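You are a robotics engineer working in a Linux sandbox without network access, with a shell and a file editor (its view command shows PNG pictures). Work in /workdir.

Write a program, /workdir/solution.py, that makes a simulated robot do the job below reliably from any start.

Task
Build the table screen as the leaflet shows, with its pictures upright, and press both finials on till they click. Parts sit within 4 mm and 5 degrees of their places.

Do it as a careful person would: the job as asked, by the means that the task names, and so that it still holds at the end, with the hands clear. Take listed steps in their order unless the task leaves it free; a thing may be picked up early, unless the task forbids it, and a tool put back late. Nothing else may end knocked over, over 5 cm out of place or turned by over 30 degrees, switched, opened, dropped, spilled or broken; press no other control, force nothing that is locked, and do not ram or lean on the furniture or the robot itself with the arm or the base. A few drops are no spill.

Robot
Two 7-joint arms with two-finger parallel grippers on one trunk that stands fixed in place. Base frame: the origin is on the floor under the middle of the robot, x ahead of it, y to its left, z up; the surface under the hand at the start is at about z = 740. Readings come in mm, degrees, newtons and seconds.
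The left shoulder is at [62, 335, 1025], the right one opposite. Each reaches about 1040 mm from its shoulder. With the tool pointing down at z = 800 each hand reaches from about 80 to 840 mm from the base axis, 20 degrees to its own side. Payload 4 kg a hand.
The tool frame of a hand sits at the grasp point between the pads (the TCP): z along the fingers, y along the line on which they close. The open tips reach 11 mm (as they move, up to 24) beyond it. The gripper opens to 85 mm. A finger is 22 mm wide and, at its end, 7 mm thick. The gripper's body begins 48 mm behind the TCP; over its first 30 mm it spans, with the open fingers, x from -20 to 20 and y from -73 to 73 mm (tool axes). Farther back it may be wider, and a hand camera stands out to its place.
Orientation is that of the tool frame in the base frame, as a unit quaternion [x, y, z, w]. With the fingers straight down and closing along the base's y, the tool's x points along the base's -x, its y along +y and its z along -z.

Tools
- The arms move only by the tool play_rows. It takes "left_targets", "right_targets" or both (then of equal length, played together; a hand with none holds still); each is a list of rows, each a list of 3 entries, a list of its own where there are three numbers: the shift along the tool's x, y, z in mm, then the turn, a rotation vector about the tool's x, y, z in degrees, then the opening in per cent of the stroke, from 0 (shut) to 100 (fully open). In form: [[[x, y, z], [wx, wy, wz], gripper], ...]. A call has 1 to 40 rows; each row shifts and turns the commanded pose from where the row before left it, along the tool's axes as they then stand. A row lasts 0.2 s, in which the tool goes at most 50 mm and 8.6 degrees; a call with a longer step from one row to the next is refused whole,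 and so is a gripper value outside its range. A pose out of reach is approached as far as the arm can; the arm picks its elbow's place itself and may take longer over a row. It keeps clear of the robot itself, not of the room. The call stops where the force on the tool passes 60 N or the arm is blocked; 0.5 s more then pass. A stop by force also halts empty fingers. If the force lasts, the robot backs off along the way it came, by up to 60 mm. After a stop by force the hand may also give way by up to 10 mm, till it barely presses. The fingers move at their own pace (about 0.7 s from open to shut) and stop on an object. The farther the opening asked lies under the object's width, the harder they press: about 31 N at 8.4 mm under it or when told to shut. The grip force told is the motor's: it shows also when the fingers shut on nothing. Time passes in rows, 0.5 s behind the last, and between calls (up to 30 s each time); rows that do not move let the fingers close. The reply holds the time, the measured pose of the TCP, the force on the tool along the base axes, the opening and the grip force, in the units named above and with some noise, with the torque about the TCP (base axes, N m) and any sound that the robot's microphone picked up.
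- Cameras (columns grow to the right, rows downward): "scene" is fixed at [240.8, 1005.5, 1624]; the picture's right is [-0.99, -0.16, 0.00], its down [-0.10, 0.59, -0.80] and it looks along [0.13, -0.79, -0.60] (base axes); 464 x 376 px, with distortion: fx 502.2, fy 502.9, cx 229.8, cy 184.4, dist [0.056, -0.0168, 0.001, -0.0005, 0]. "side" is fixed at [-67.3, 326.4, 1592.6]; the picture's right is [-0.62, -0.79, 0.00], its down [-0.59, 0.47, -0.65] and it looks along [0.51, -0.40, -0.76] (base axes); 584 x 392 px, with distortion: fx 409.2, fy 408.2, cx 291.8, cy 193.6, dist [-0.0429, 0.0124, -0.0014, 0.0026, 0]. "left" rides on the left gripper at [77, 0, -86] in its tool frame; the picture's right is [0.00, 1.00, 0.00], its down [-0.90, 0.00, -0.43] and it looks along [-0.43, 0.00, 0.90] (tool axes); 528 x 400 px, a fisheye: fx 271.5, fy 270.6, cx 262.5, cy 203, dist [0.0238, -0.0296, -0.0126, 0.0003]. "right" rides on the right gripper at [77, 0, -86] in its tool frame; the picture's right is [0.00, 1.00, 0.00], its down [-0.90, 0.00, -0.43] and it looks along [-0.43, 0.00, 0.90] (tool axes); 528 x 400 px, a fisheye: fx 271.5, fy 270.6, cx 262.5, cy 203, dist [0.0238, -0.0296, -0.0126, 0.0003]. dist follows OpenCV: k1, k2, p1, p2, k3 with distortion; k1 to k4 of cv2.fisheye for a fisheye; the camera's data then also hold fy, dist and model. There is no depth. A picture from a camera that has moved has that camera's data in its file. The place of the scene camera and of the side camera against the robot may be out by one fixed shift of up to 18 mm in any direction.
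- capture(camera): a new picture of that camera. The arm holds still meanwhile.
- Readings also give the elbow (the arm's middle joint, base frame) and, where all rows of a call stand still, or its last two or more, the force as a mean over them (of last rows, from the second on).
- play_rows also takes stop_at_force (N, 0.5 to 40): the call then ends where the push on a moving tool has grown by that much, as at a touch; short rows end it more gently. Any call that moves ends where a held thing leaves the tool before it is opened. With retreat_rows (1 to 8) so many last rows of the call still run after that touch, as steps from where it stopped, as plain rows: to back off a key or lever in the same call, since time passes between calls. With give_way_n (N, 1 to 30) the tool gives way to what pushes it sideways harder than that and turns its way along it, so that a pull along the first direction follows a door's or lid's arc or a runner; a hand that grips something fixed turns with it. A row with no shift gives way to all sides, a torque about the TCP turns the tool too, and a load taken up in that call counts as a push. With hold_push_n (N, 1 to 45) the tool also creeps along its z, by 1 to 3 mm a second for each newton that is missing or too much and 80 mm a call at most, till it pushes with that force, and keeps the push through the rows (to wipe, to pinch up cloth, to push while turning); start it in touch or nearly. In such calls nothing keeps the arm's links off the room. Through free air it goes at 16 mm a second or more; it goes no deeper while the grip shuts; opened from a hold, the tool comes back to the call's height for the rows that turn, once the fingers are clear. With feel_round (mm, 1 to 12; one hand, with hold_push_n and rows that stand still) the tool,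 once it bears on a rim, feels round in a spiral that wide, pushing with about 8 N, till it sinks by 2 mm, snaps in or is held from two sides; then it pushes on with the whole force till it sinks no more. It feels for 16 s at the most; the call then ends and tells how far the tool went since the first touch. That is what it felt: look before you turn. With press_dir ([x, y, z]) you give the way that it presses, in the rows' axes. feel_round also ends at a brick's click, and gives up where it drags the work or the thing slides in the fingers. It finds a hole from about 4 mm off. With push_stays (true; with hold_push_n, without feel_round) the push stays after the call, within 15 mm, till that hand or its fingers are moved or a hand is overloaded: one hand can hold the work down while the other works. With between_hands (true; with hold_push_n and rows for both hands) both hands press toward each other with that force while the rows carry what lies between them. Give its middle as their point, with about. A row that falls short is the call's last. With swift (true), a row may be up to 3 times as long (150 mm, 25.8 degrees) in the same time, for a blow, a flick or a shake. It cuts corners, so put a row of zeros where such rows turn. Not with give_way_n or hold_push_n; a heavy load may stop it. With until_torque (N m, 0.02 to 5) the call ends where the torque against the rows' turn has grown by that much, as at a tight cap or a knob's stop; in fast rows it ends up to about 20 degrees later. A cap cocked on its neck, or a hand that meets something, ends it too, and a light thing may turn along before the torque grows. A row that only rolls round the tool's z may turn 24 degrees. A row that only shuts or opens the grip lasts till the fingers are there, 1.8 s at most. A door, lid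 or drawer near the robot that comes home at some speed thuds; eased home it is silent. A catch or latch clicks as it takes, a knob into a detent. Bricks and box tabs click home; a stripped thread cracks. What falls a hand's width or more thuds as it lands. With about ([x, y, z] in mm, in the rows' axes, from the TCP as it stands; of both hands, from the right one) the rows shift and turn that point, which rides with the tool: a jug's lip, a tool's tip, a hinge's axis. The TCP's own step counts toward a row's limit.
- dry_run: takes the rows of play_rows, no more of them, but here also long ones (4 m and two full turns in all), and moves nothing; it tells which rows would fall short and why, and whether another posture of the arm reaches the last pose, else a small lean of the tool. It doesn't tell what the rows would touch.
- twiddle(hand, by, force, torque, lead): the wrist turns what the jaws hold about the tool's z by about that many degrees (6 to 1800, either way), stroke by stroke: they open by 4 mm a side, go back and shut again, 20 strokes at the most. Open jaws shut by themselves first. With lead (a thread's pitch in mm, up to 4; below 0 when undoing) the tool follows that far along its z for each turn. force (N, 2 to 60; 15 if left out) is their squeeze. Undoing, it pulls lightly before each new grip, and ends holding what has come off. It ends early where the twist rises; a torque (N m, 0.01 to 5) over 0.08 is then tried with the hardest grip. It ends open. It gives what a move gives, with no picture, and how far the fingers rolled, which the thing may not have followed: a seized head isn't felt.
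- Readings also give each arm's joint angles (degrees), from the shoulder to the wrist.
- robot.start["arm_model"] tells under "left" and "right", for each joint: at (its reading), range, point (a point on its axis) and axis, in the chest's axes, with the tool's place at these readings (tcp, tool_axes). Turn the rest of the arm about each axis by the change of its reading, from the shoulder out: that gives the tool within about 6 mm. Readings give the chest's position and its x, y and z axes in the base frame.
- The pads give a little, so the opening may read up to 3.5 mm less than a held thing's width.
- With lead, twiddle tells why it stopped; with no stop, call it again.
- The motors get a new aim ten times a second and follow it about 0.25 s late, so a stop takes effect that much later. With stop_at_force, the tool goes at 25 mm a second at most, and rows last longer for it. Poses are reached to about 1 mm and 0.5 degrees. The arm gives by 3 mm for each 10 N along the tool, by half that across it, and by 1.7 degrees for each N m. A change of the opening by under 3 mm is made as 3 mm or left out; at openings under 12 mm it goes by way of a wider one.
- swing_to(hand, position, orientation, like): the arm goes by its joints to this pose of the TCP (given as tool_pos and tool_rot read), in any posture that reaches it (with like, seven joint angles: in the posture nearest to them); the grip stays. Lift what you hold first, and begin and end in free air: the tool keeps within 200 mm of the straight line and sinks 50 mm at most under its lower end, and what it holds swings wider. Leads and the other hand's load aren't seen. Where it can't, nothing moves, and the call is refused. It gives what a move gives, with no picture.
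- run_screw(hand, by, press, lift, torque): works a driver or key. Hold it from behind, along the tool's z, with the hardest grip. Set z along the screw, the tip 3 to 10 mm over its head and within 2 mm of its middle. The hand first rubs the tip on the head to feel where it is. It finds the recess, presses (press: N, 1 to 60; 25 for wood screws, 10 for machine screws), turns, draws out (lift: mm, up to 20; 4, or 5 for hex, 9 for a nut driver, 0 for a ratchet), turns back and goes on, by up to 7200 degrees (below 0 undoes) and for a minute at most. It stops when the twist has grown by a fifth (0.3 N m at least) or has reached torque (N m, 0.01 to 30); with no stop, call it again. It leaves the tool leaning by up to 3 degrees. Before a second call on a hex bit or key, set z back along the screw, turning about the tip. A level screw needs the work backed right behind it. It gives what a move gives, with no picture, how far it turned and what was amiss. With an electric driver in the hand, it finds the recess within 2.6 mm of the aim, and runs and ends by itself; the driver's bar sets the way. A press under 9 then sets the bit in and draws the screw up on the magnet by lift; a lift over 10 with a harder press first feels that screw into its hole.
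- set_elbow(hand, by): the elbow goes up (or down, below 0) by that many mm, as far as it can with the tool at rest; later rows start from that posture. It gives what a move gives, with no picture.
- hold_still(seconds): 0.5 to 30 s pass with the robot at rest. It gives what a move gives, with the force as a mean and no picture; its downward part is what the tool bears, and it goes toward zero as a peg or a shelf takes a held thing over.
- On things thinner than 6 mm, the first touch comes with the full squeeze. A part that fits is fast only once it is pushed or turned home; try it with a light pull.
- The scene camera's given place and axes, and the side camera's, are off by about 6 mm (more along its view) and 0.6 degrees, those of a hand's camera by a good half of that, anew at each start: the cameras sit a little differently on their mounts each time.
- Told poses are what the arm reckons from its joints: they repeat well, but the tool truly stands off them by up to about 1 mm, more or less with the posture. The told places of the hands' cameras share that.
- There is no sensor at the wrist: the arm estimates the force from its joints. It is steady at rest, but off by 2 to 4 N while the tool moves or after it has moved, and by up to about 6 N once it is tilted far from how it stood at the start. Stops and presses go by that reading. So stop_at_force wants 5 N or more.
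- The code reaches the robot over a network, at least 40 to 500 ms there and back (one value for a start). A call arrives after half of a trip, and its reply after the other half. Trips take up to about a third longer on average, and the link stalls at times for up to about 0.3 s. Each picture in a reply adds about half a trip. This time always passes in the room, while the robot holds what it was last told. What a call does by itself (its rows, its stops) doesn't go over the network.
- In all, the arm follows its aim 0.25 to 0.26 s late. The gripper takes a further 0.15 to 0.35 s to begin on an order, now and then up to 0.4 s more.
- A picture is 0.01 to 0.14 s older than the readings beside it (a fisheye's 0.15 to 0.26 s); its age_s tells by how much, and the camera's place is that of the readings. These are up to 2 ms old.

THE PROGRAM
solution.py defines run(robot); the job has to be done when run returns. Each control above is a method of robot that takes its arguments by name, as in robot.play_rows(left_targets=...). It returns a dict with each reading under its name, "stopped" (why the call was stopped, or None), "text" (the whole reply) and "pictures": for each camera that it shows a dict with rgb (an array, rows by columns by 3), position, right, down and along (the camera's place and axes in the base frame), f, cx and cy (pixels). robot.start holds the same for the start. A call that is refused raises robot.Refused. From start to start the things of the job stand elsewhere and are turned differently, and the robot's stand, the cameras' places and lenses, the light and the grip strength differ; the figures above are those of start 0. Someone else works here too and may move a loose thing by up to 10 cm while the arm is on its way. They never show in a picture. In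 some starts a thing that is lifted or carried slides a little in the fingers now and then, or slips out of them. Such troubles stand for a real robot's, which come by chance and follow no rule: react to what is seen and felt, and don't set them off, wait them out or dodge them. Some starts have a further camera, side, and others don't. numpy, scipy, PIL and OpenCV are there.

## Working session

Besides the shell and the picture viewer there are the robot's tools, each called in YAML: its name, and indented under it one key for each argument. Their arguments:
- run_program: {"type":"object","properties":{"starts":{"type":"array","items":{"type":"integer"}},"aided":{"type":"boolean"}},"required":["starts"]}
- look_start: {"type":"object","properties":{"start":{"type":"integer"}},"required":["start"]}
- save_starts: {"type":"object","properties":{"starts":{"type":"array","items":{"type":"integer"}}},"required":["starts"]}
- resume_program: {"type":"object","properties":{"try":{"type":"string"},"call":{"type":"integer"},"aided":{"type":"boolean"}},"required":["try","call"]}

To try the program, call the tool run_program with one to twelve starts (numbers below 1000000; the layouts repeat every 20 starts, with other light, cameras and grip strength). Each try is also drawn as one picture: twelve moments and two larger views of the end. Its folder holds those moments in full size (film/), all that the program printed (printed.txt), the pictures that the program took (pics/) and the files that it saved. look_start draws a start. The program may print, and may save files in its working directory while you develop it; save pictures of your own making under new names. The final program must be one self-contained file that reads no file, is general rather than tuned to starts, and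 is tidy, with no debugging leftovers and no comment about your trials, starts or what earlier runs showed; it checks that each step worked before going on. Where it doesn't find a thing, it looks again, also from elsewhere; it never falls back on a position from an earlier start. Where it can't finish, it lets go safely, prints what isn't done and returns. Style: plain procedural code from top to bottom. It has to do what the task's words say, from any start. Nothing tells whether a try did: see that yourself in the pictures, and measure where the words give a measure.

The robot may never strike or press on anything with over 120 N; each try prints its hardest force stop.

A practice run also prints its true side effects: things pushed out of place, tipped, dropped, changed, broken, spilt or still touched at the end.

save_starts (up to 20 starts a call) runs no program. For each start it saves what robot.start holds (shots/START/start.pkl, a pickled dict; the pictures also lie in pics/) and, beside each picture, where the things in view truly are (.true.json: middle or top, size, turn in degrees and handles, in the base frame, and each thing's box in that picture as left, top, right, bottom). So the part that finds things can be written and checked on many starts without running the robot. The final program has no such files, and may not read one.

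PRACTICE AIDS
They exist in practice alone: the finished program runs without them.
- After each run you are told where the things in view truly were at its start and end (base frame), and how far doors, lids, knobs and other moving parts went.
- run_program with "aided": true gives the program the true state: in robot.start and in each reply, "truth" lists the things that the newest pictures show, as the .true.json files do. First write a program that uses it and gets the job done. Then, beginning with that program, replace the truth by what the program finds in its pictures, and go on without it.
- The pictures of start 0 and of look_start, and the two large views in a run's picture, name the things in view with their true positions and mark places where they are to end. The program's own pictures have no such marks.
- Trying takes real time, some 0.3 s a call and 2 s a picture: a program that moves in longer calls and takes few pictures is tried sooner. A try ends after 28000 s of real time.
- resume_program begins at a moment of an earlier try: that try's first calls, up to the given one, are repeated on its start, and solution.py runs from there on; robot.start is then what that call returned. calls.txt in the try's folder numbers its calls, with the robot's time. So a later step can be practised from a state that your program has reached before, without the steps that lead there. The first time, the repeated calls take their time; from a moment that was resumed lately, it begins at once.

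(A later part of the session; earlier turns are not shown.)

```bash
cd /workdir; ls; ls src tools runs | head -100; wc -l src/*.py; cat src/a_shapes.py
```

```text
__pycache__
pics
runs
shots
solution.py
src
start0
tools
v
runs:
002_start4
003_start0
004_start0
005_start0
006_start0
007_start0
008_start0
008_start3
009_start1
009_start10
009_start11
009_start12
009_start13
009_start2
009_start4
009_start5
009_start6
009_start7
009_start8
009_start9
010_start14
010_start15
010_start16
010_start17
010_start18
010_start19

src:
a_shapes.py
b_vision.py
c_motion.py
d_finding.py
e_grasping.py
f_building.py

tools:
build.sh
dbg.py
kin0.py
lib0.py
lib1.py
ls.py
m1.py
m2.py
meas.py
mock.py
mont.py
rec.py
sum4.py
t1.py
t2.py
t3.py
t4.py
x_survey.py
  269 src/a_shapes.py
  169 src/b_vision.py
  304 src/c_motion.py
  254 src/d_finding.py
  119 src/e_grasping.py
  242 src/f_building.py
 1357 total
"""Builds the table screen: base, braces, posts, narrow panel, middle rail, plum panel, top rail, finials.

Everything is found by fitting solid models to the hand cameras' pictures. One hand carries a part while
the other watches it from the side. Lengths are in mm, angles in degrees, poses are 4 x 4 matrices.
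"""
from functools import lru_cache

import cv2
import numpy as np
from scipy.ndimage import distance_transform_edt
from scipy.spatial import ConvexHull
from scipy.spatial.transform import Rotation

TABLE = 740.0
BOARD = 9.0
HANDS = ("left", "right")
OTHER = {"left": "right", "right": "left"}
UP = np.array([0.0, 0.0, 1.0])


# ---------------------------------------------------------------- poses

def shift(x=0.0, y=0.0, z=0.0):
    pose = np.eye(4)
    pose[:3, 3] = x, y, z
    return pose


def nudge(step):
    """The pose of a shift (first three numbers) and a rotation vector (last three)."""
    pose = shift(*step[:3])
    pose[:3, :3] = cv2.Rodrigues(np.radians(np.asarray(step[3:], float)))[0]
    return pose


def turn(x=0.0, y=0.0, z=0.0):
    return nudge([0, 0, 0, x, y, z])


def inverse(pose):
    return np.linalg.inv(pose)


def carry(pose, points):
    return points @ pose[:3, :3].T + pose[:3, 3]


def frame(origin, along, towards):
    """The pose whose z runs along a direction and whose y points as nearly as it can towards another."""
    pose, z = shift(*origin), unit(np.asarray(along, float))
    x = unit(np.cross(towards, z))
    pose[:3, :3] = np.array([x, np.cross(z, x), z]).T
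    return pose


def step_between(first, second):
    """Shift and rotation vector from one pose to another, in the first one's axes."""
    change = inverse(first) @ second
    return np.r_[change[:3, 3], Rotation.from_matrix(change[:3, :3]).as_rotvec(degrees=True)]


def gap(first, second):
    """Distance and angle between two poses."""
    step = step_between(first, second)
    return np.linalg.norm(step[:3]), np.linalg.norm(step[3:])


def heading(vector):
    return np.degrees(np.arctan2(vector[1], vector[0]))


def unit(vectors):
    return vectors / (np.linalg.norm(vectors, axis=-1, keepdims=True) + 1e-12)


# ---------------------------------------------------------------- shapes

NOTHING, WOOD, PALE, BRASS, DARK, FELT, ENAMEL, PAPER, ROBOT = range(9)


def solid(corners, stuff):
    """A convex solid with its face planes and its edges."""
    corners = np.array(corners, float)
    hull = ConvexHull(corners)
    edges = set()
    for face, neighbours in enumerate(hull.neighbors):
        for across, neighbour in enumerate(neighbours):
            if hull.equations[face, :3] @ hull.equations[neighbour, :3] < 0.999:
                edges.add(tuple(sorted(np.delete(hull.simplices[face], across))))
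    planes = np.unique(hull.equations.round(5), axis=0)
    return {"corners": corners, "planes": planes, "edges": sorted(edges), "stuff": stuff}


def box(xs, ys, zs, stuff):
    return solid([(x, y, z) for x in xs for y in ys for z in zs], stuff)


def about(middle, half):
    return middle - half, middle + half


def slab(outline, half, stuff):
    return solid([(x, y, z) for x, z in outline for y in (-half, half)], stuff)


def lathed(profile, stuff, x=0.0, sides=16):
    angles = np.arange(sides) * 2 * np.pi / sides
    return solid([(x + r * np.cos(a), r * np.sin(a), z) for r, z in profile for a in angles], stuff)


def shape(solids, spacing=4.0):
    """A union of solids, with points along all their edges."""
    points, tangents = [], []
    for one in solids:
        for first, second in one["edges"]:
            start, run = one["corners"][first], one["corners"][second] - one["corners"][first]
            count = max(1, round(np.linalg.norm(run) / spacing))
            points += [start + run * (i + 0.5) / count for i in range(count)]
            tangents += [unit(run)] * count
    corners = np.vstack([one["corners"] for one in solids])
    middle = (corners.min(0) + corners.max(0)) / 2
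    return {"solids": solids, "points": np.array(points), "tangents": np.array(tangents), "corners": corners,
            "middle": middle, "radius": np.linalg.norm(corners - middle, axis=1).max()}


def mirrored(outline):
    return outline + [(-x, z) for x, z in outline]


def panel(height):
    return shape([box((-76, 76), (-3, 3), (0, height), BRASS),
                  box((-72, 72), (-3.05, 3.05), (3, height - 3), ENAMEL)])


def board(fittings):
    return shape([box((-120, 120), (-120, 120), (0, BOARD - 0.1), PALE),
                  box((-115, 115), (-115, 115), (1, BOARD), FELT)] + fittings, 10.0)


SIDES = (-1, 1)
SHAPES = {
    "base": shape(
        [box((-65, 65), (-15, 15), (8, 32.8), WOOD)]
        + [box(about(80 * s, 16), (-62, 62), (0, 33), WOOD) for s in SIDES]
        + [box(about(80 * s, 6.3), (-6.3, 6.3), (32, 33.05), DARK) for s in SIDES]
        + [box(about(80 * s, 3.25), about(28.5 * t, 8.3), (32, 33.05), DARK) for s in SIDES for t in SIDES]),
    "brace": shape([
        slab([(-18, 0), (26, 0), (27, 8), (25.5, 13), (12, 20.5), (-18, 20.5)], 5, WOOD),
        slab([(-18, 20), (12.3, 20), (12, 33), (9.5, 37.5), (-2, 44), (-18, 44)], 5, WOOD),
        slab([(-18, 43), (-2, 43), (-2, 57), (-5, 61), (-15, 63), (-18, 60.5)], 5, WOOD),
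        box((-8, 8), (-3, 3), (-13.7, 1), PALE)], 3.0),
    "post": shape([
        box((-10, 3), (-10, 10), (0, 160), WOOD), box((2, 10), (-10, -3.5), (0, 160), WOOD),
        box((2, 10), (3.5, 10), (0, 160), WOOD), box((-6, 6), (-6, 6), (-19.7, 0), PALE),
        lathed([(3, 159), (3, 181.5), (2.2, 182.5)], BRASS, -3, 12)]),
    "narrow panel": panel(40),
    "middle rail": shape([box((-68, 68), (-8, 8), (0.2, 13.8), WOOD), box((-76, 76), (-2.8, 2.8), (0.3, 13.7), PALE)]),
    "plum panel": panel(104),
    "top rail": shape(
        [box((-103, 103), (-11, 11), (0, 12), WOOD), slab(mirrored([(49, 11), (45, 21)]), 5, WOOD),
         slab(mirrored([(29.5, 20.5), (19, 30)]), 5, WOOD), slab(mirrored([(10, 29.5), (1, 36)]), 5, WOOD)]
        + [lathed([(4.2, -0.05), (4.2, 12.05)], DARK, 83 * s, 12) for s in SIDES]),
    "finial": shape([lathed([(9, 0), (9, 12)], BRASS),
                     lathed([(6.3, 12), (8.9, 16.5), (9, 19), (7.5, 22), (0.6, 29)], BRASS)], 2.0),
    "post board": board([box((-41, -5), (-108, 108), (5, 25), PALE), box((53, 86), (-70, 70), (5, 30), PALE)]),
    "panel board": board([box(about(x, 13.5), about(50 * s, 8), (5, 23), PALE) for x in (25, 95) for s in SIDES]),
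    "leaflet": shape([slab([(-96.5, 0), (36, 265), (38, 264), (-94.5, 0)], 210, PAPER),
                      slab([(-90, 0), (20, 215), (96.5, 0)], 130, NOTHING)], 12.0),
    "table": shape([box((200, 1150), (-800, 900), (-30, 0), PALE)], 2000.0),
    "wall": shape([box((-300, 1150), (-30, 0), (0, 900), NOTHING)], 2000.0),
    "upper arm": shape([lathed([(60, 0), (80, 330), (80, 440), (45, 480)], ROBOT, sides=8)], 40.0),
    "forearm": shape([lathed([(60, 0), (52, 330)], ROBOT, sides=8)], 25.0),
    "mast": shape([box((-70, 0), (-35, 35), (0, 900), ROBOT)], 40.0),
    "unseen things": shape([box((250, 900), (-700, 700), (0, 240), NOTHING)], 2000.0),
}

# Where the parts belong on the base, in the order of the leaflet, and where they wait on the boards.
SEATS = ([("brace", shift(80 * s, 28.5 * t, 33) @ turn(z=90 * t)) for s in SIDES for t in SIDES]
         + [("post", shift(80 * s, 0, 33) @ turn(z=90 + 90 * s)) for s in SIDES]
         + [("narrow panel", shift(z=33)), ("middle rail", shift(z=73)), ("plum panel", shift(z=87)),
            ("top rail", shift(z=193))] + [("finial", shift(83 * s, 0, 205)) for s in SIDES])
RACKS = {"post board": [("brace", shift(-23.3, y, 25)) for y in (93, 31, -31, -93)]
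         + [("post", shift(69.5, y, 30) @ turn(z=180)) for y in (50, -50)],
         "panel board": [("narrow panel", shift(25, 0, 9) @ turn(z=90)), ("plum panel", shift(95, 0, 9) @ turn(z=90))]}

# How each kind of thing may lie about, and the turns that leave it looking the same.
RESTS = {"brace": [turn(x=90), turn(x=-90)], "post": [turn(y=90) @ turn(z=a) for a in (0, 90, 180, 270)],
         "narrow panel": [turn(x=90)], "plum panel": [turn(x=90)], "middle rail": [turn(), turn(x=90)],
         "top rail": [turn(), turn(x=97)], "finial": [turn(y=90), turn()]}
HALF_TURNS = [turn(), turn(z=180)]
ALIKE = {"base": HALF_TURNS, "narrow panel": HALF_TURNS, "plum panel": HALF_TURNS, "top rail": HALF_TURNS,
         "middle rail": HALF_TURNS + [shift(z=14) @ turn(x=180), shift(z=14) @ turn(y=180)],
         "finial": [turn(z=a) for a in range(0, 360, 15)]}


def tip_reach(width):
    """How far the fingertips stand beyond the TCP at this opening."""
    return np.sqrt(57.15 ** 2 - (width / 2 - 5) ** 2) - 32.6


@lru_cache(maxsize=None)
def hand_shape(width):
    """The gripper at this opening, with its camera and the wrist, in the tool frame. The pads come first."""
    half, tip = width / 2, tip_reach(width)
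    pads = [box((-11, 11), (s * half, s * (half + 6.5)), (tip - 37.5, tip), ROBOT) for s in SIDES]
    backs = [box((-8, 8), (s * (half + 6), s * (half + 13.5)), (tip - 42, tip - 6), ROBOT) for s in SIDES]
    links = [solid([(x * t, y * s, z) for t in SIDES for x, y, z in
                    [(14, half + 0.5, tip - 39), (14, half + 14, tip - 38), (15, half + 32, tip - 46),
                     (19, half + 33, tip - 58), (15, 67, tip - 88), (15, 62, -97), (20, 6, -83)]], ROBOT)
             for s in SIDES]
    body = [box((-20, 20), (-36, 36), (-103, -48), ROBOT), box((-55, -30), (-12, 12), (-123, -83), ROBOT),
            lathed([(38, -101), (38, -200), (48, -290), (48, -355)], ROBOT, sides=12),
            box((30, 80), (-47, 47), (-176, -138), ROBOT)]
    camera = slab([(89, -83), (99, -107), (76, -118), (36, -127), (36, -116), (65, -94)], 14, ROBOT)
    return shape(pads + backs + links + body + [camera], 6.0)


@lru_cache(maxsize=None)
def fingertip_shape(width):
    half, tip = width / 2, tip_reach(width)
    rounded = mirrored([(11, tip - 37), (11, tip - 5), (10.3, tip - 2.5), (8.5, tip - 0.7), (6, tip)])
    return shape([solid([(x, s * y, z) for y in (half, half + 6.5) for x, z in rounded], ROBOT) for s in SIDES], 1.5)


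def thing(kind, pose):
    return {"kind": kind, "shape": SHAPES[kind], "pose": pose}


def middle_of(item):
    return carry(item["pose"], item["shape"]["middle"])


def among(item, items):
    return any(item is one for one in items)


def likest(item, pose):
    """Of the poses in which the item would look as it does, the one nearest to the given pose."""
    return min((item["pose"] @ same for same in ALIKE.get(item["kind"], [turn()])), key=lambda one: gap(one, pose)[1])


def depth_in(item, points):
    """Signed distance of points from an item, below zero inside; too small rather than too large."""
    local = carry(inverse(item["pose"]), points)
    distance = np.linalg.norm(local - item["shape"]["middle"], axis=1) - item["shape"]["radius"]
    near = distance < 60
    if near.any():
        distance[near] = np.min([(local[near] @ one["planes"][:, :3].T + one["planes"][:, 3]).max(1)
                                 for one in item["shape"]["solids"]], axis=0)
    return distance


def cast(origin, rays, items):
    """For each ray: the distance to the first item hit, its stuff there and its number in the list."""
    distance = np.full(len(rays), 1e9)
    stuff, owner = np.full(len(rays), NOTHING), np.full(len(rays), -1)
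    for number, item in enumerate(items):
        start, ways = carry(inverse(item["pose"]), origin), rays @ item["pose"][:3, :3]
        towards = item["shape"]["middle"] - start
        near = np.flatnonzero(towards @ towards - (ways @ towards) ** 2 < item["shape"]["radius"] ** 2)
        for one in item["shape"]["solids"] if len(near) else []:
            slope = one["planes"][:, :3] @ ways[near].T + 1e-12
            crossing = -(one["planes"][:, :3] @ start + one["planes"][:, 3])[:, None] / slope
            enter = np.where(slope < 0, crossing, -1e9).max(0)
            leave = np.where(slope > 0, crossing, 1e9).min(0)
            hit = (enter < leave) & (enter > 25) & (enter < distance[near])
            distance[near[hit]], stuff[near[hit]], owner[near[hit]] = enter[hit], one["stuff"], number
    return distance, stuff, owner
```

```bash
cd /workdir; cat src/b_vision.py; cat src/c_motion.py
```

```text
# ---------------------------------------------------------------- pictures

# Usual brightness, redness and yellowness of each stuff, in units of how much these vary.
LOOKS = np.array([[0, 0, 0], [-2.2, 4.5, 0], [0, 0, 0], [-0.8, -2.0, 4.0], [-5.5, 1.0, -1.5], [-1.7, 0, -1.8],
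                  [-2.2, -3.5, -2.5], [0.3, 0, -1.8], [-4.5, 0, -2.0]])


def make_view(picture, hand, tool, width):
    axes = Rotation.from_matrix(np.array([picture["right"], picture["down"], picture["along"]]).T)
    told = shift(*picture["position"])
    told[:3, :3] = axes.as_matrix()
    rgb = np.asarray(picture["rgb"], np.float32)
    red, green, blue = np.log(cv2.GaussianBlur(rgb, (0, 0), 0.8) + 10).transpose(2, 0, 1)
    looks = np.dstack([(red + green + blue) / 3 / 0.4, (red - green - 0.6 * (green - blue)) / 0.1,
                       (green - blue) / 0.13])
    return {"hand": hand, "told": told, "pose": told, "rgb": rgb, "light": 255 * (rgb / 255) ** 2.2, "looks": looks, "width": width,
            "gripper": {"kind": "hand", "shape": hand_shape(round(width)), "pose": tool},
            "focus": np.array([picture["f"], picture["fy"]]), "centre": np.array([picture["cx"], picture["cy"]]),
            "lens": np.array(picture["dist"])}


def to_pixels(view, points):
    """Pixels of points given in the camera's own axes."""
    across = np.hypot(points[..., 0], points[..., 1]) + 1e-9
    angle = np.minimum(np.arctan2(across, points[..., 2]), 1.25)
    bent = angle * np.polyval(np.r_[view["lens"][::-1], 1.0], angle ** 2)
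    return points[..., :2] * (bent / across)[..., None] * view["focus"] + view["centre"]


def to_rays(view, pixels):
    angles = np.linspace(0, 1.25, 50)
    flat = (pixels - view["centre"]) / view["focus"]
    bent = angles * np.polyval(np.r_[view["lens"][::-1], 1.0], angles ** 2)
    angle = np.interp(np.linalg.norm(flat, axis=1), bent, angles)
    return np.c_[unit(flat) * np.sin(angle)[:, None], np.cos(angle)] @ view["pose"][:3, :3].T


def project(view, points):
    return to_pixels(view, carry(inverse(view["pose"]), points))


def in_picture(view, pixels):
    size = np.array(view["rgb"].shape[1::-1])
    return ((pixels > 4) & (pixels < size - 5)).all(-1) & (
        np.linalg.norm((pixels - view["centre"]) / view["focus"], axis=-1) < 0.93)


def sample(image, pixels):
    pixels = pixels.astype(np.float32)
    return cv2.remap(image, pixels[..., 0], pixels[..., 1], cv2.INTER_CUBIC, borderMode=cv2.BORDER_REPLICATE)


def outline(view, item, others):
    """The item's edge points that should show in this view, and the change of looks across each."""
    form, eye = item["shape"], view["pose"][:3, 3]
    points = carry(item["pose"], form["points"])
    rays, far = unit(points - eye), np.linalg.norm(points - eye, axis=1)
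    sideways = np.cross(rays, form["tangents"] @ item["pose"][:3, :3].T)
    chosen = np.flatnonzero((np.linalg.norm(sideways, axis=1) > 0.25) & in_picture(view, project(view, points)))
    rays, far, sideways = rays[chosen], far[chosen], unit(sideways[chosen])
    items = [item] + [one for one in others + [view["gripper"]] if one is not item and "view" not in item]
    offsets = np.array([-2.0, -0.25, 0.25, 2.0])[:, None, None] / view["focus"][0]
    distance, stuff, owner = (a.reshape(4, -1) for a in cast(eye, unit(rays + offsets * sideways).reshape(-1, 3), items))
    good = ((owner[1:3] == 0) & (abs(distance[1:3] - far) < 4)).any(0) & (distance[1:3] > far - 4).all(0)
    good &= (stuff[0] == stuff[1]) & (stuff[2] == stuff[3]) & ~((stuff == ROBOT) & (owner != 0)).any(0)
    change = LOOKS[stuff[2]] - LOOKS[stuff[1]]
    good &= np.linalg.norm(change, axis=1) > 1
    chosen = chosen[good]
    return {"points": form["points"][chosen], "sideways": sideways[good] @ item["pose"][:3, :3],
            "change": unit(change[good])}


def find_edges(view, edges, seen_as, reach):
    """Looks across each edge point for the expected change. Gives pixels, normals and which were found."""
    points = carry(seen_as, edges["points"])
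    pixels = to_pixels(view, points)
    normals = unit(to_pixels(view, points + 0.2 * edges["sideways"] @ seen_as[:3, :3].T) - pixels)
    tangents = normals[:, ::-1] * [1, -1]
    steps = np.arange(-reach - 4, reach + 4.01, 0.5)
    lines = pixels[:, None] + steps[None, :, None] * normals[:, None]
    looks, rgb = (sum(sample(image, lines + side * tangents[:, None]) for side in (-1, 0, 1)) / 3
                  for image in (view["looks"], view["light"]))
    level = np.einsum("nsc,nc->ns", looks, edges["change"])
    rise = level[:, 10:-6] - level[:, 6:-10]
    best = (np.minimum(rise, 2.5 + 0.15 * rise) * (1 - 0.35 * (steps[8:-8] / (reach + 1)) ** 2)).argmax(1)
    rows = np.arange(len(best))
    found = rise[rows, best] > 0.55
    best = best + 8
    contrast = unit(rgb[rows, best + 4] - rgb[rows, best - 4])
    level = np.einsum("nsc,nc->ns", rgb, contrast)
    window = best[:, None] + np.arange(-4, 5)
    slope = level[rows[:, None], window + 2] - level[rows[:, None], window - 2]
    peak = slope[:, 1:-1].argmax(1) + 1
    before, top, after = (slope[rows, peak + k] for k in (-1, 0, 1))
    fraction = np.clip(0.5 * (after - before) / np.maximum(2 * top - before - after, 1e-3), -0.5, 0.5)
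    offset = steps[best] + 0.5 * (peak - 4 + fraction)
    return pixels + offset[:, None] * normals, normals, found, offset


def adjust(pairs, seen_as, spread, reaches, start=None):
    """Finds the numbers for which the edges of all (view, outline) pairs meet those in the pictures.

    seen_as(numbers) gives each pair's pose in its camera; spread tells how far each number may be from zero.
    Also gives, for each pair, how many edge points are met and how many there are."""
    numbers = np.zeros(len(spread)) if start is None else start.copy()
    used = [i for i, (_, edges) in enumerate(pairs) if len(edges["points"])]
    for reach in reaches:
        poses = np.array(seen_as(numbers))
        slopes = np.array([np.array(seen_as(numbers + 1e-3 * e)) - poses for e in np.eye(len(spread))]) / 1e-3
        matrix, errors = [np.zeros((0, len(spread)))], [np.zeros(0)]
        for i in used:
            view, edges = pairs[i]
            _, normals, found, offset = find_edges(view, edges, poses[i], reach)
            points = carry(poses[i], edges["points"])
            pixels = to_pixels(view, points)
            pull = np.stack([((to_pixels(view, points + 0.01 * e) - pixels) * normals).sum(1) / 0.01
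                             for e in np.eye(3)], axis=1)
            lever = pull[:, :, None] * np.c_[edges["points"], np.ones(len(points))][:, None, :]
            matrix.append((lever.reshape(-1, 12) @ slopes[:, i, :3].reshape(-1, 12).T)[found])
            errors.append(offset[found])
        matrix, errors = np.vstack(matrix), np.concatenate(errors)
        change = np.zeros(len(spread))
        for scale in np.maximum(reach * np.array([0.8, 0.5, 0.3, 0.25]), 0.5):
            weights = 1 / (1 + ((errors - matrix @ change) / scale) ** 2) / max(1.0, scale) ** 2
            change = np.linalg.solve((matrix.T * weights) @ matrix + np.diag(1 / spread ** 2),
                                     (matrix.T * weights) @ errors - numbers / spread ** 2)
        numbers = numbers + change
    poses, tally = seen_as(numbers), np.zeros((len(pairs), 2))
    for i in used:
        _, _, found, offset = find_edges(*pairs[i], poses[i], 2)
        tally[i] = (found * np.clip(2 - abs(offset) / 0.7, 0, 1)).sum(), len(found)
    return numbers, tally


def fit(views, items, others, freedoms, rounds=((9, 6, 4), (3, 2, 2))):
    """Moves items and cameras till the items' edges meet the pictures; gives the share met for each item.

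    A freedom is (members, pivot, spread): the members move together about the pivot's axes, or each about
    its own if there is none. An item with a view of its own is looked for in that view alone."""
    members = views + items
    first = [member["pose"] for member in members]
    moves = [[k for k, freedom in enumerate(freedoms) if among(member, freedom[0])] for member in members]
    pivots = [None if pivot is None else (pivot, inverse(pivot)) for _, pivot, _ in freedoms]
    spread = np.maximum(np.concatenate([freedom[2] for freedom in freedoms]), 1e-3)
    links = [(v, len(views) + i) for v, view in enumerate(views) for i, item in enumerate(items)
             if item.get("view", view) is view]

    def poses_for(numbers):
        steps, poses = [nudge(step) for step in numbers.reshape(-1, 6)], []
        for pose, chosen in zip(first, moves):
            for k in chosen:
                pose = pose @ steps[k] if pivots[k] is None else pivots[k][0] @ steps[k] @ pivots[k][1] @ pose
            poses.append(pose)
        return np.array(poses)

    def seen_as(numbers):
        poses = poses_for(numbers)
        return inverse(poses[[v for v, _ in links]]) @ poses[[i for _, i in links]]

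    numbers, present = None, [item for item in items if "view" not in item]
    present += [other for other in others if not among(other, items)]
    for reaches in rounds:
        pairs = [(members[v], outline(members[v], members[i], present)) for v, i in links]
        numbers, tally = adjust(pairs, seen_as, spread, reaches, numbers)
        for member, pose in zip(members, poses_for(numbers)):
            member["pose"] = pose
    owners = np.array([i for _, i in links]) - len(views)
    return [tally[owners == i, 0].sum() / (tally[owners == i, 1].sum() + 8) for i in range(len(items))]

# ---------------------------------------------------------------- the arms

DOWN = turn(y=180)
arms = {}
scene = []


class Trouble(Exception):
    """A step did not work out; it may be tried again."""


def tool_at(x, y, z, yaw=0.0, lean=0.0):
    """A tool that points down, turned by yaw, then leant towards its camera's side."""
    return shift(x, y, z) @ turn(z=yaw) @ turn(y=lean) @ DOWN


def set_up_arms(start):
    chest = shift(*start["chest position"])
    chest[:3, :3] = np.array(start["chest axes"]).T
    for hand in HANDS:
        model = start["arm_model"][hand]
        tool = shift(*model["tcp"])
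        tool[:3, :3] = np.array(model["tool_axes"]).T
        arms[hand] = {"zero": np.array(model["at"]), "range": np.array(model["range"]), "tool": chest @ tool,
                      "points": carry(chest, np.array(model["point"])),
                      "axes": unit(np.array(model["axis"]) @ chest[:3, :3].T),
                      "opening": 85.0, "held": None, "grip": None, "lens": np.eye(4), "bias": np.zeros(3)}
    take_readings(start)
    for hand, arm in arms.items():
        arm["aim"] = arm["pose"]
        view = make_view(start["pictures"][hand], hand, arm["pose"], arm["width"])
        arm["fingers"] = inverse(view["told"]) @ arm["pose"]


def take_readings(reply):
    for hand, arm in arms.items():
        arm["pose"] = shift(*reply[hand + "_tool_pos"])
        arm["pose"][:3, :3] = Rotation.from_quat(reply[hand + "_tool_rot"]).as_matrix()
        arm["joints"] = np.array(reply[hand + "_joint angles"])
        arm["width"] = float(np.clip(reply[hand + "_gripper_width"], 0, 86))
        arm["force"] = np.array(reply[hand + "_ft_force"])
    return reply


def where(hand):
    """The pose of the hand as its camera sees the world."""
    return shift(*-arms[hand]["bias"]) @ arms[hand]["pose"]


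def aimed(hand):
    return shift(*-arms[hand]["bias"]) @ arms[hand]["aim"]


def forward(hand, joints):
    """The tool's pose at these joint angles, and a point on and the direction of each joint's axis."""
    arm = arms[hand]
    rotation, offset, points, axes = np.eye(3), np.zeros(3), [], []
    for point, axis, angle in zip(arm["points"], arm["axes"], np.radians(joints - arm["zero"])):
        points.append(rotation @ point + offset)
        axes.append(rotation @ axis)
        rotation = rotation @ cv2.Rodrigues(axis * angle)[0]
        offset = points[-1] - rotation @ point
    tool = shift(*offset)
    tool[:3, :3] = rotation
    return tool @ arm["tool"], np.array(points), np.array(axes)


def solve(hand, pose, joints):
    """Joint angles for a pose near the given ones, with the third joint as it is; None if there are none."""
    joints, free = np.array(joints, float), [0, 1, 3, 4, 5, 6]
    for _ in range(25):
        tool, points, axes = forward(hand, joints)
        spin = Rotation.from_matrix(pose[:3, :3] @ tool[:3, :3].T).as_rotvec()
        wrist = pose[:3, 3] - 310 * pose[:3, 2] - (tool[:3, 3] - 310 * tool[:3, 2])
        error = np.r_[wrist, 100 * spin]
        if np.linalg.norm(error) < 0.5:
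            return (joints + 180) % 360 - 180
        slopes = np.c_[np.cross(axes, tool[:3, 3] - 310 * tool[:3, 2] - points), 100 * axes][free].T
        change = np.degrees(np.linalg.solve(slopes.T @ slopes + 20 * np.eye(6), slopes.T @ error))
        joints[free] += change * min(1.0, 40 / abs(change).max())
    return None


def limbs(hand, joints):
    _, points, axes = forward(hand, joints)
    return [thing("upper arm", frame(points[1], points[3] - points[1], axes[3])),
            thing("forearm", frame(points[3], points[5] - points[3], axes[3]))]


def comfortable(hand, joints, others, margin=7.0):
    """Clear of the joints' stops, of singular postures and of others, with the elbow high."""
    if joints is None:
        return False
    limits = arms[hand]["range"]
    if (joints < limits[:, 0] + margin).any() or (joints > limits[:, 1] - margin).any() or min(
            joints[3] - 10, abs(joints[5])) < margin:
        return False
    upper, fore = limbs(hand, joints)
    rise = upper["pose"][:3, 2]
    return rise[2] > 0.15 and rise[0] > -0.15 and min(clearance(upper, others), clearance(fore, others)) > 8 + margin


def postures(hand, poses, others):
    """Comfortable joint angles for the first of some poses from which the rest can be reached as well."""
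    arm = arms[hand]
    wrist = poses[0][:3, 3] - 310 * poses[0][:3, 2] - arm["points"][1]
    if not 245 < np.linalg.norm(wrist) < 725:
        return
    for swivel in (0, -25, 25, -50, 50, -75, 75):
        seed = np.array([heading(wrist) * arm["axes"][0, 2], 30, swivel, 90, 0, 60, 0])
        joints = solve(hand, poses[0], seed)
        if joints is None:
            continue
        flipped = (joints + [0, 0, 0, 0, 180, -2 * joints[5], 180] + 180) % 360 - 180
        for choice in sorted((joints, flipped), key=lambda angles: abs(angles[4])):
            if abs(choice[4]) < 135 and comfortable(hand, choice, others) and all(
                    comfortable(hand, later, others) and abs(later - choice).max() < 70
                    for later in (solve(hand, pose, choice) for pose in poses[1:])):
                yield choice


def reachable(hand, poses, others):
    return next(postures(hand, poses, others), None) is not None


def hand_at(pose, width):
    return {"kind": "hand", "shape": hand_shape(round(width)), "pose": pose}


def things_about(*without):
    return [item for item in scene if not among(item, without)]


def obstacles(hand):
    """What this hand may run into: the things about, and the other arm with its load."""
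    other = OTHER[hand]
    return things_about(arms[hand]["held"]) + limbs(other, arms[other]["joints"]) + [
        hand_at(where(other), arms[other]["width"])]


def clearance(item, others):
    """The least distance between an item and others."""
    points = carry(item["pose"], item["shape"]["points"])
    least = 60.0
    for other in others:
        if np.linalg.norm(middle_of(other) - middle_of(item)) < other["shape"]["radius"] + item["shape"]["radius"] + 40:
            distance = min(depth_in(other, points).min(),
                           depth_in(item, carry(other["pose"], other["shape"]["points"])).min())
            least = min(least, distance - (10 if other["kind"] in ("hand", "leaflet") else 0))
    return least


def clearance_along(hand, poses, others):
    """The least distance of the hand, with its load, from others at any of these poses."""
    arm, least = arms[hand], 60.0
    for pose in poses:
        least = min(least, clearance(hand_at(pose, arm["width"]), others))
        if arm["held"]:
            least = min(least, clearance(dict(arm["held"], pose=pose @ arm["grip"]), others))
        if least < -5:
            break
    return least


def line(first, second, count):
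    """Poses from after the first one up to the second."""
    step = step_between(first, second)
    return [first @ nudge(step * (i + 1) / count) for i in range(count)]


def after_move(hand, reply):
    arm = arms[hand]
    take_readings(reply)
    distance, angle = gap(arm["aim"], arm["pose"])
    if reply["stopped"] or distance > 4 or angle > 2:
        arm["aim"] = arm["pose"]
    if arm["held"]:
        arm["held"]["pose"] = where(hand) @ arm["grip"]
        if arm["width"] < 1.5:
            kind, arm["held"] = arm["held"]["kind"], None
            raise Trouble(f"the {kind} slipped out of the {hand} hand")
    return reply


def move(robot, hand, goal, pace=30.0, **options):
    """Goes straight to a pose, by at most pace mm a row. Gives the last reply."""
    arm = arms[hand]
    goal = shift(*arm["bias"]) @ goal
    distance, angle = gap(arm["aim"], goal)
    poses = [arm["aim"]] + line(arm["aim"], goal, int(max(distance / pace, angle / 6)) + 1)
    steps = [step_between(a, b).tolist() for a, b in zip(poses, poses[1:])]
    rows = [[step[:3], step[3:], min(100.0, arm["opening"] / 0.85)] for step in steps]
    for first in range(0, len(rows), 40):
        arm["aim"] = poses[min(first + 40, len(rows))]
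        reply = after_move(hand, robot.play_rows(**{hand + "_targets": rows[first:first + 40]}, **options))
        if reply["stopped"]:
            break
    return reply


def go(robot, hand, goal, pace=30.0, **options):
    """A straight move that has to arrive."""
    reply = move(robot, hand, goal, pace, **options)
    if gap(where(hand), goal)[0] > 5:
        raise Trouble(f"the {hand} hand did not arrive: {reply['stopped']}")


def set_opening(robot, hand, opening):
    arms[hand]["opening"] = opening
    row = [[0, 0, 0], [0, 0, 0], min(100.0, opening / 0.85)]
    return after_move(hand, robot.play_rows(**{hand + "_targets": [row]}))


def swing(robot, hand, goal, joints):
    arm = arms[hand]
    goal = shift(*arm["bias"]) @ goal
    try:
        reply = robot.swing_to(hand=hand, position=goal[:3, 3].tolist(), like=joints.tolist(),
                               orientation=Rotation.from_matrix(goal[:3, :3]).as_quat().tolist())
    except robot.Refused as refusal:
        raise Trouble(f"the {hand} arm would not swing: {refusal}") from None
    arm["aim"] = goal
    after_move(hand, reply)
    if gap(arm["pose"], goal)[0] > 8:
        raise Trouble(f"the {hand} arm's swing ended early: {reply['stopped']}")


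def swing_is_clear(hand, first, second, others):
    count = int(abs(second - first).max() / 5) + 2
    steps = [first + (second - first) * i / count for i in range(count + 1)]
    path = [forward(hand, joints)[0] for joints in steps]
    points = np.array(path)[:, :3, 3]
    straight = np.linspace(points[0], points[-1], 20)
    return (np.linalg.norm(points[:, None] - straight, axis=2).min(1).max() < 180
            and points[:, 2].min() > straight[:, 2].min() - 40 and clearance_along(hand, path[1:-1], others) > 18
            and all(clearance(limb, others) > 8 for joints in steps[2:-1:2] for limb in limbs(hand, joints)))


def travel(robot, hand, goal, then=()):
    """Goes to a pose by the lowest clear way, if there is one: up, a swing, down. The arm ends in a posture
    that suits the poses that are to follow. Tells whether it went."""
    arm, start, others = arms[hand], aimed(hand), obstacles(hand)
    margins = [min(15, clearance_along(hand, [pose], others) - 2) for pose in (start, goal)]
    if margins[1] < 0:
        return False
    ends = sorted(postures(hand, [goal, *then], others),
                  key=lambda joints: abs(joints - arm["joints"]).sum() + 1.5 * abs(joints[2]))
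    for height in np.arange(min(start[2, 3], goal[2, 3]), 1250, 30):
        tops = [shift(z=max(0, height - pose[2, 3])) @ pose for pose in (start, goal)]
        if any(clearance_along(hand, line(pose, top, 6), others) < margin
               for pose, top, margin in zip((start, goal), tops, margins)):
            break
        first = solve(hand, tops[0], arm["joints"])
        for end in ends[:4] if first is not None else []:
            second = solve(hand, tops[1], end)
            if comfortable(hand, second, others, 3) and swing_is_clear(hand, first, second, others):
                if height > start[2, 3]:
                    go(robot, hand, tops[0])
                swing(robot, hand, tops[1], second)
                if height > goal[2, 3]:
                    go(robot, hand, goal)
                return True
    return False


def park(robot, hand):
    side = 1 if hand == "left" else -1
    for x, y, z, yaw in ((430, 330, 1130, 100), (430, 330, 1130, 180), (430, 330, 1130, -100), (500, 250, 1180, 60)):
        if travel(robot, hand, tool_at(x, side * y, z, side * yaw)):
            return
    raise Trouble(f"the {hand} hand has no clear way out")


def reach(robot, hand, goal, then=()):
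    """Travels to a pose; if need be the other hand makes way, and this one goes by way of its own side."""
    for mover in (OTHER[hand], hand, None):
        if travel(robot, hand, goal, then):
            return
        if mover:
            park(robot, mover)
    raise Trouble(f"the {hand} hand has no clear way")


def look(robot, *hands):
    """A view from each of these hands, once the arms are at rest."""
    reply = robot.hold_still(seconds=0.5)
    for hand in HANDS:
        after_move(hand, reply)
    views = []
    for hand in hands:
        arm = arms[hand]
        view = make_view(robot.capture(camera=hand)["pictures"][hand], hand, arm["pose"], arm["width"])
        view["reading"] = arm["pose"]
        views.append(corrected(view))
        arm["bias"] = arm["pose"][:3, 3] - view["gripper"]["pose"][:3, 3]
    return views


def corrected(view):
    view["pose"] = view["told"] @ arms[view["hand"]]["lens"]
    view["gripper"]["pose"] = view["pose"] @ arms[view["hand"]]["fingers"]
    return view
```

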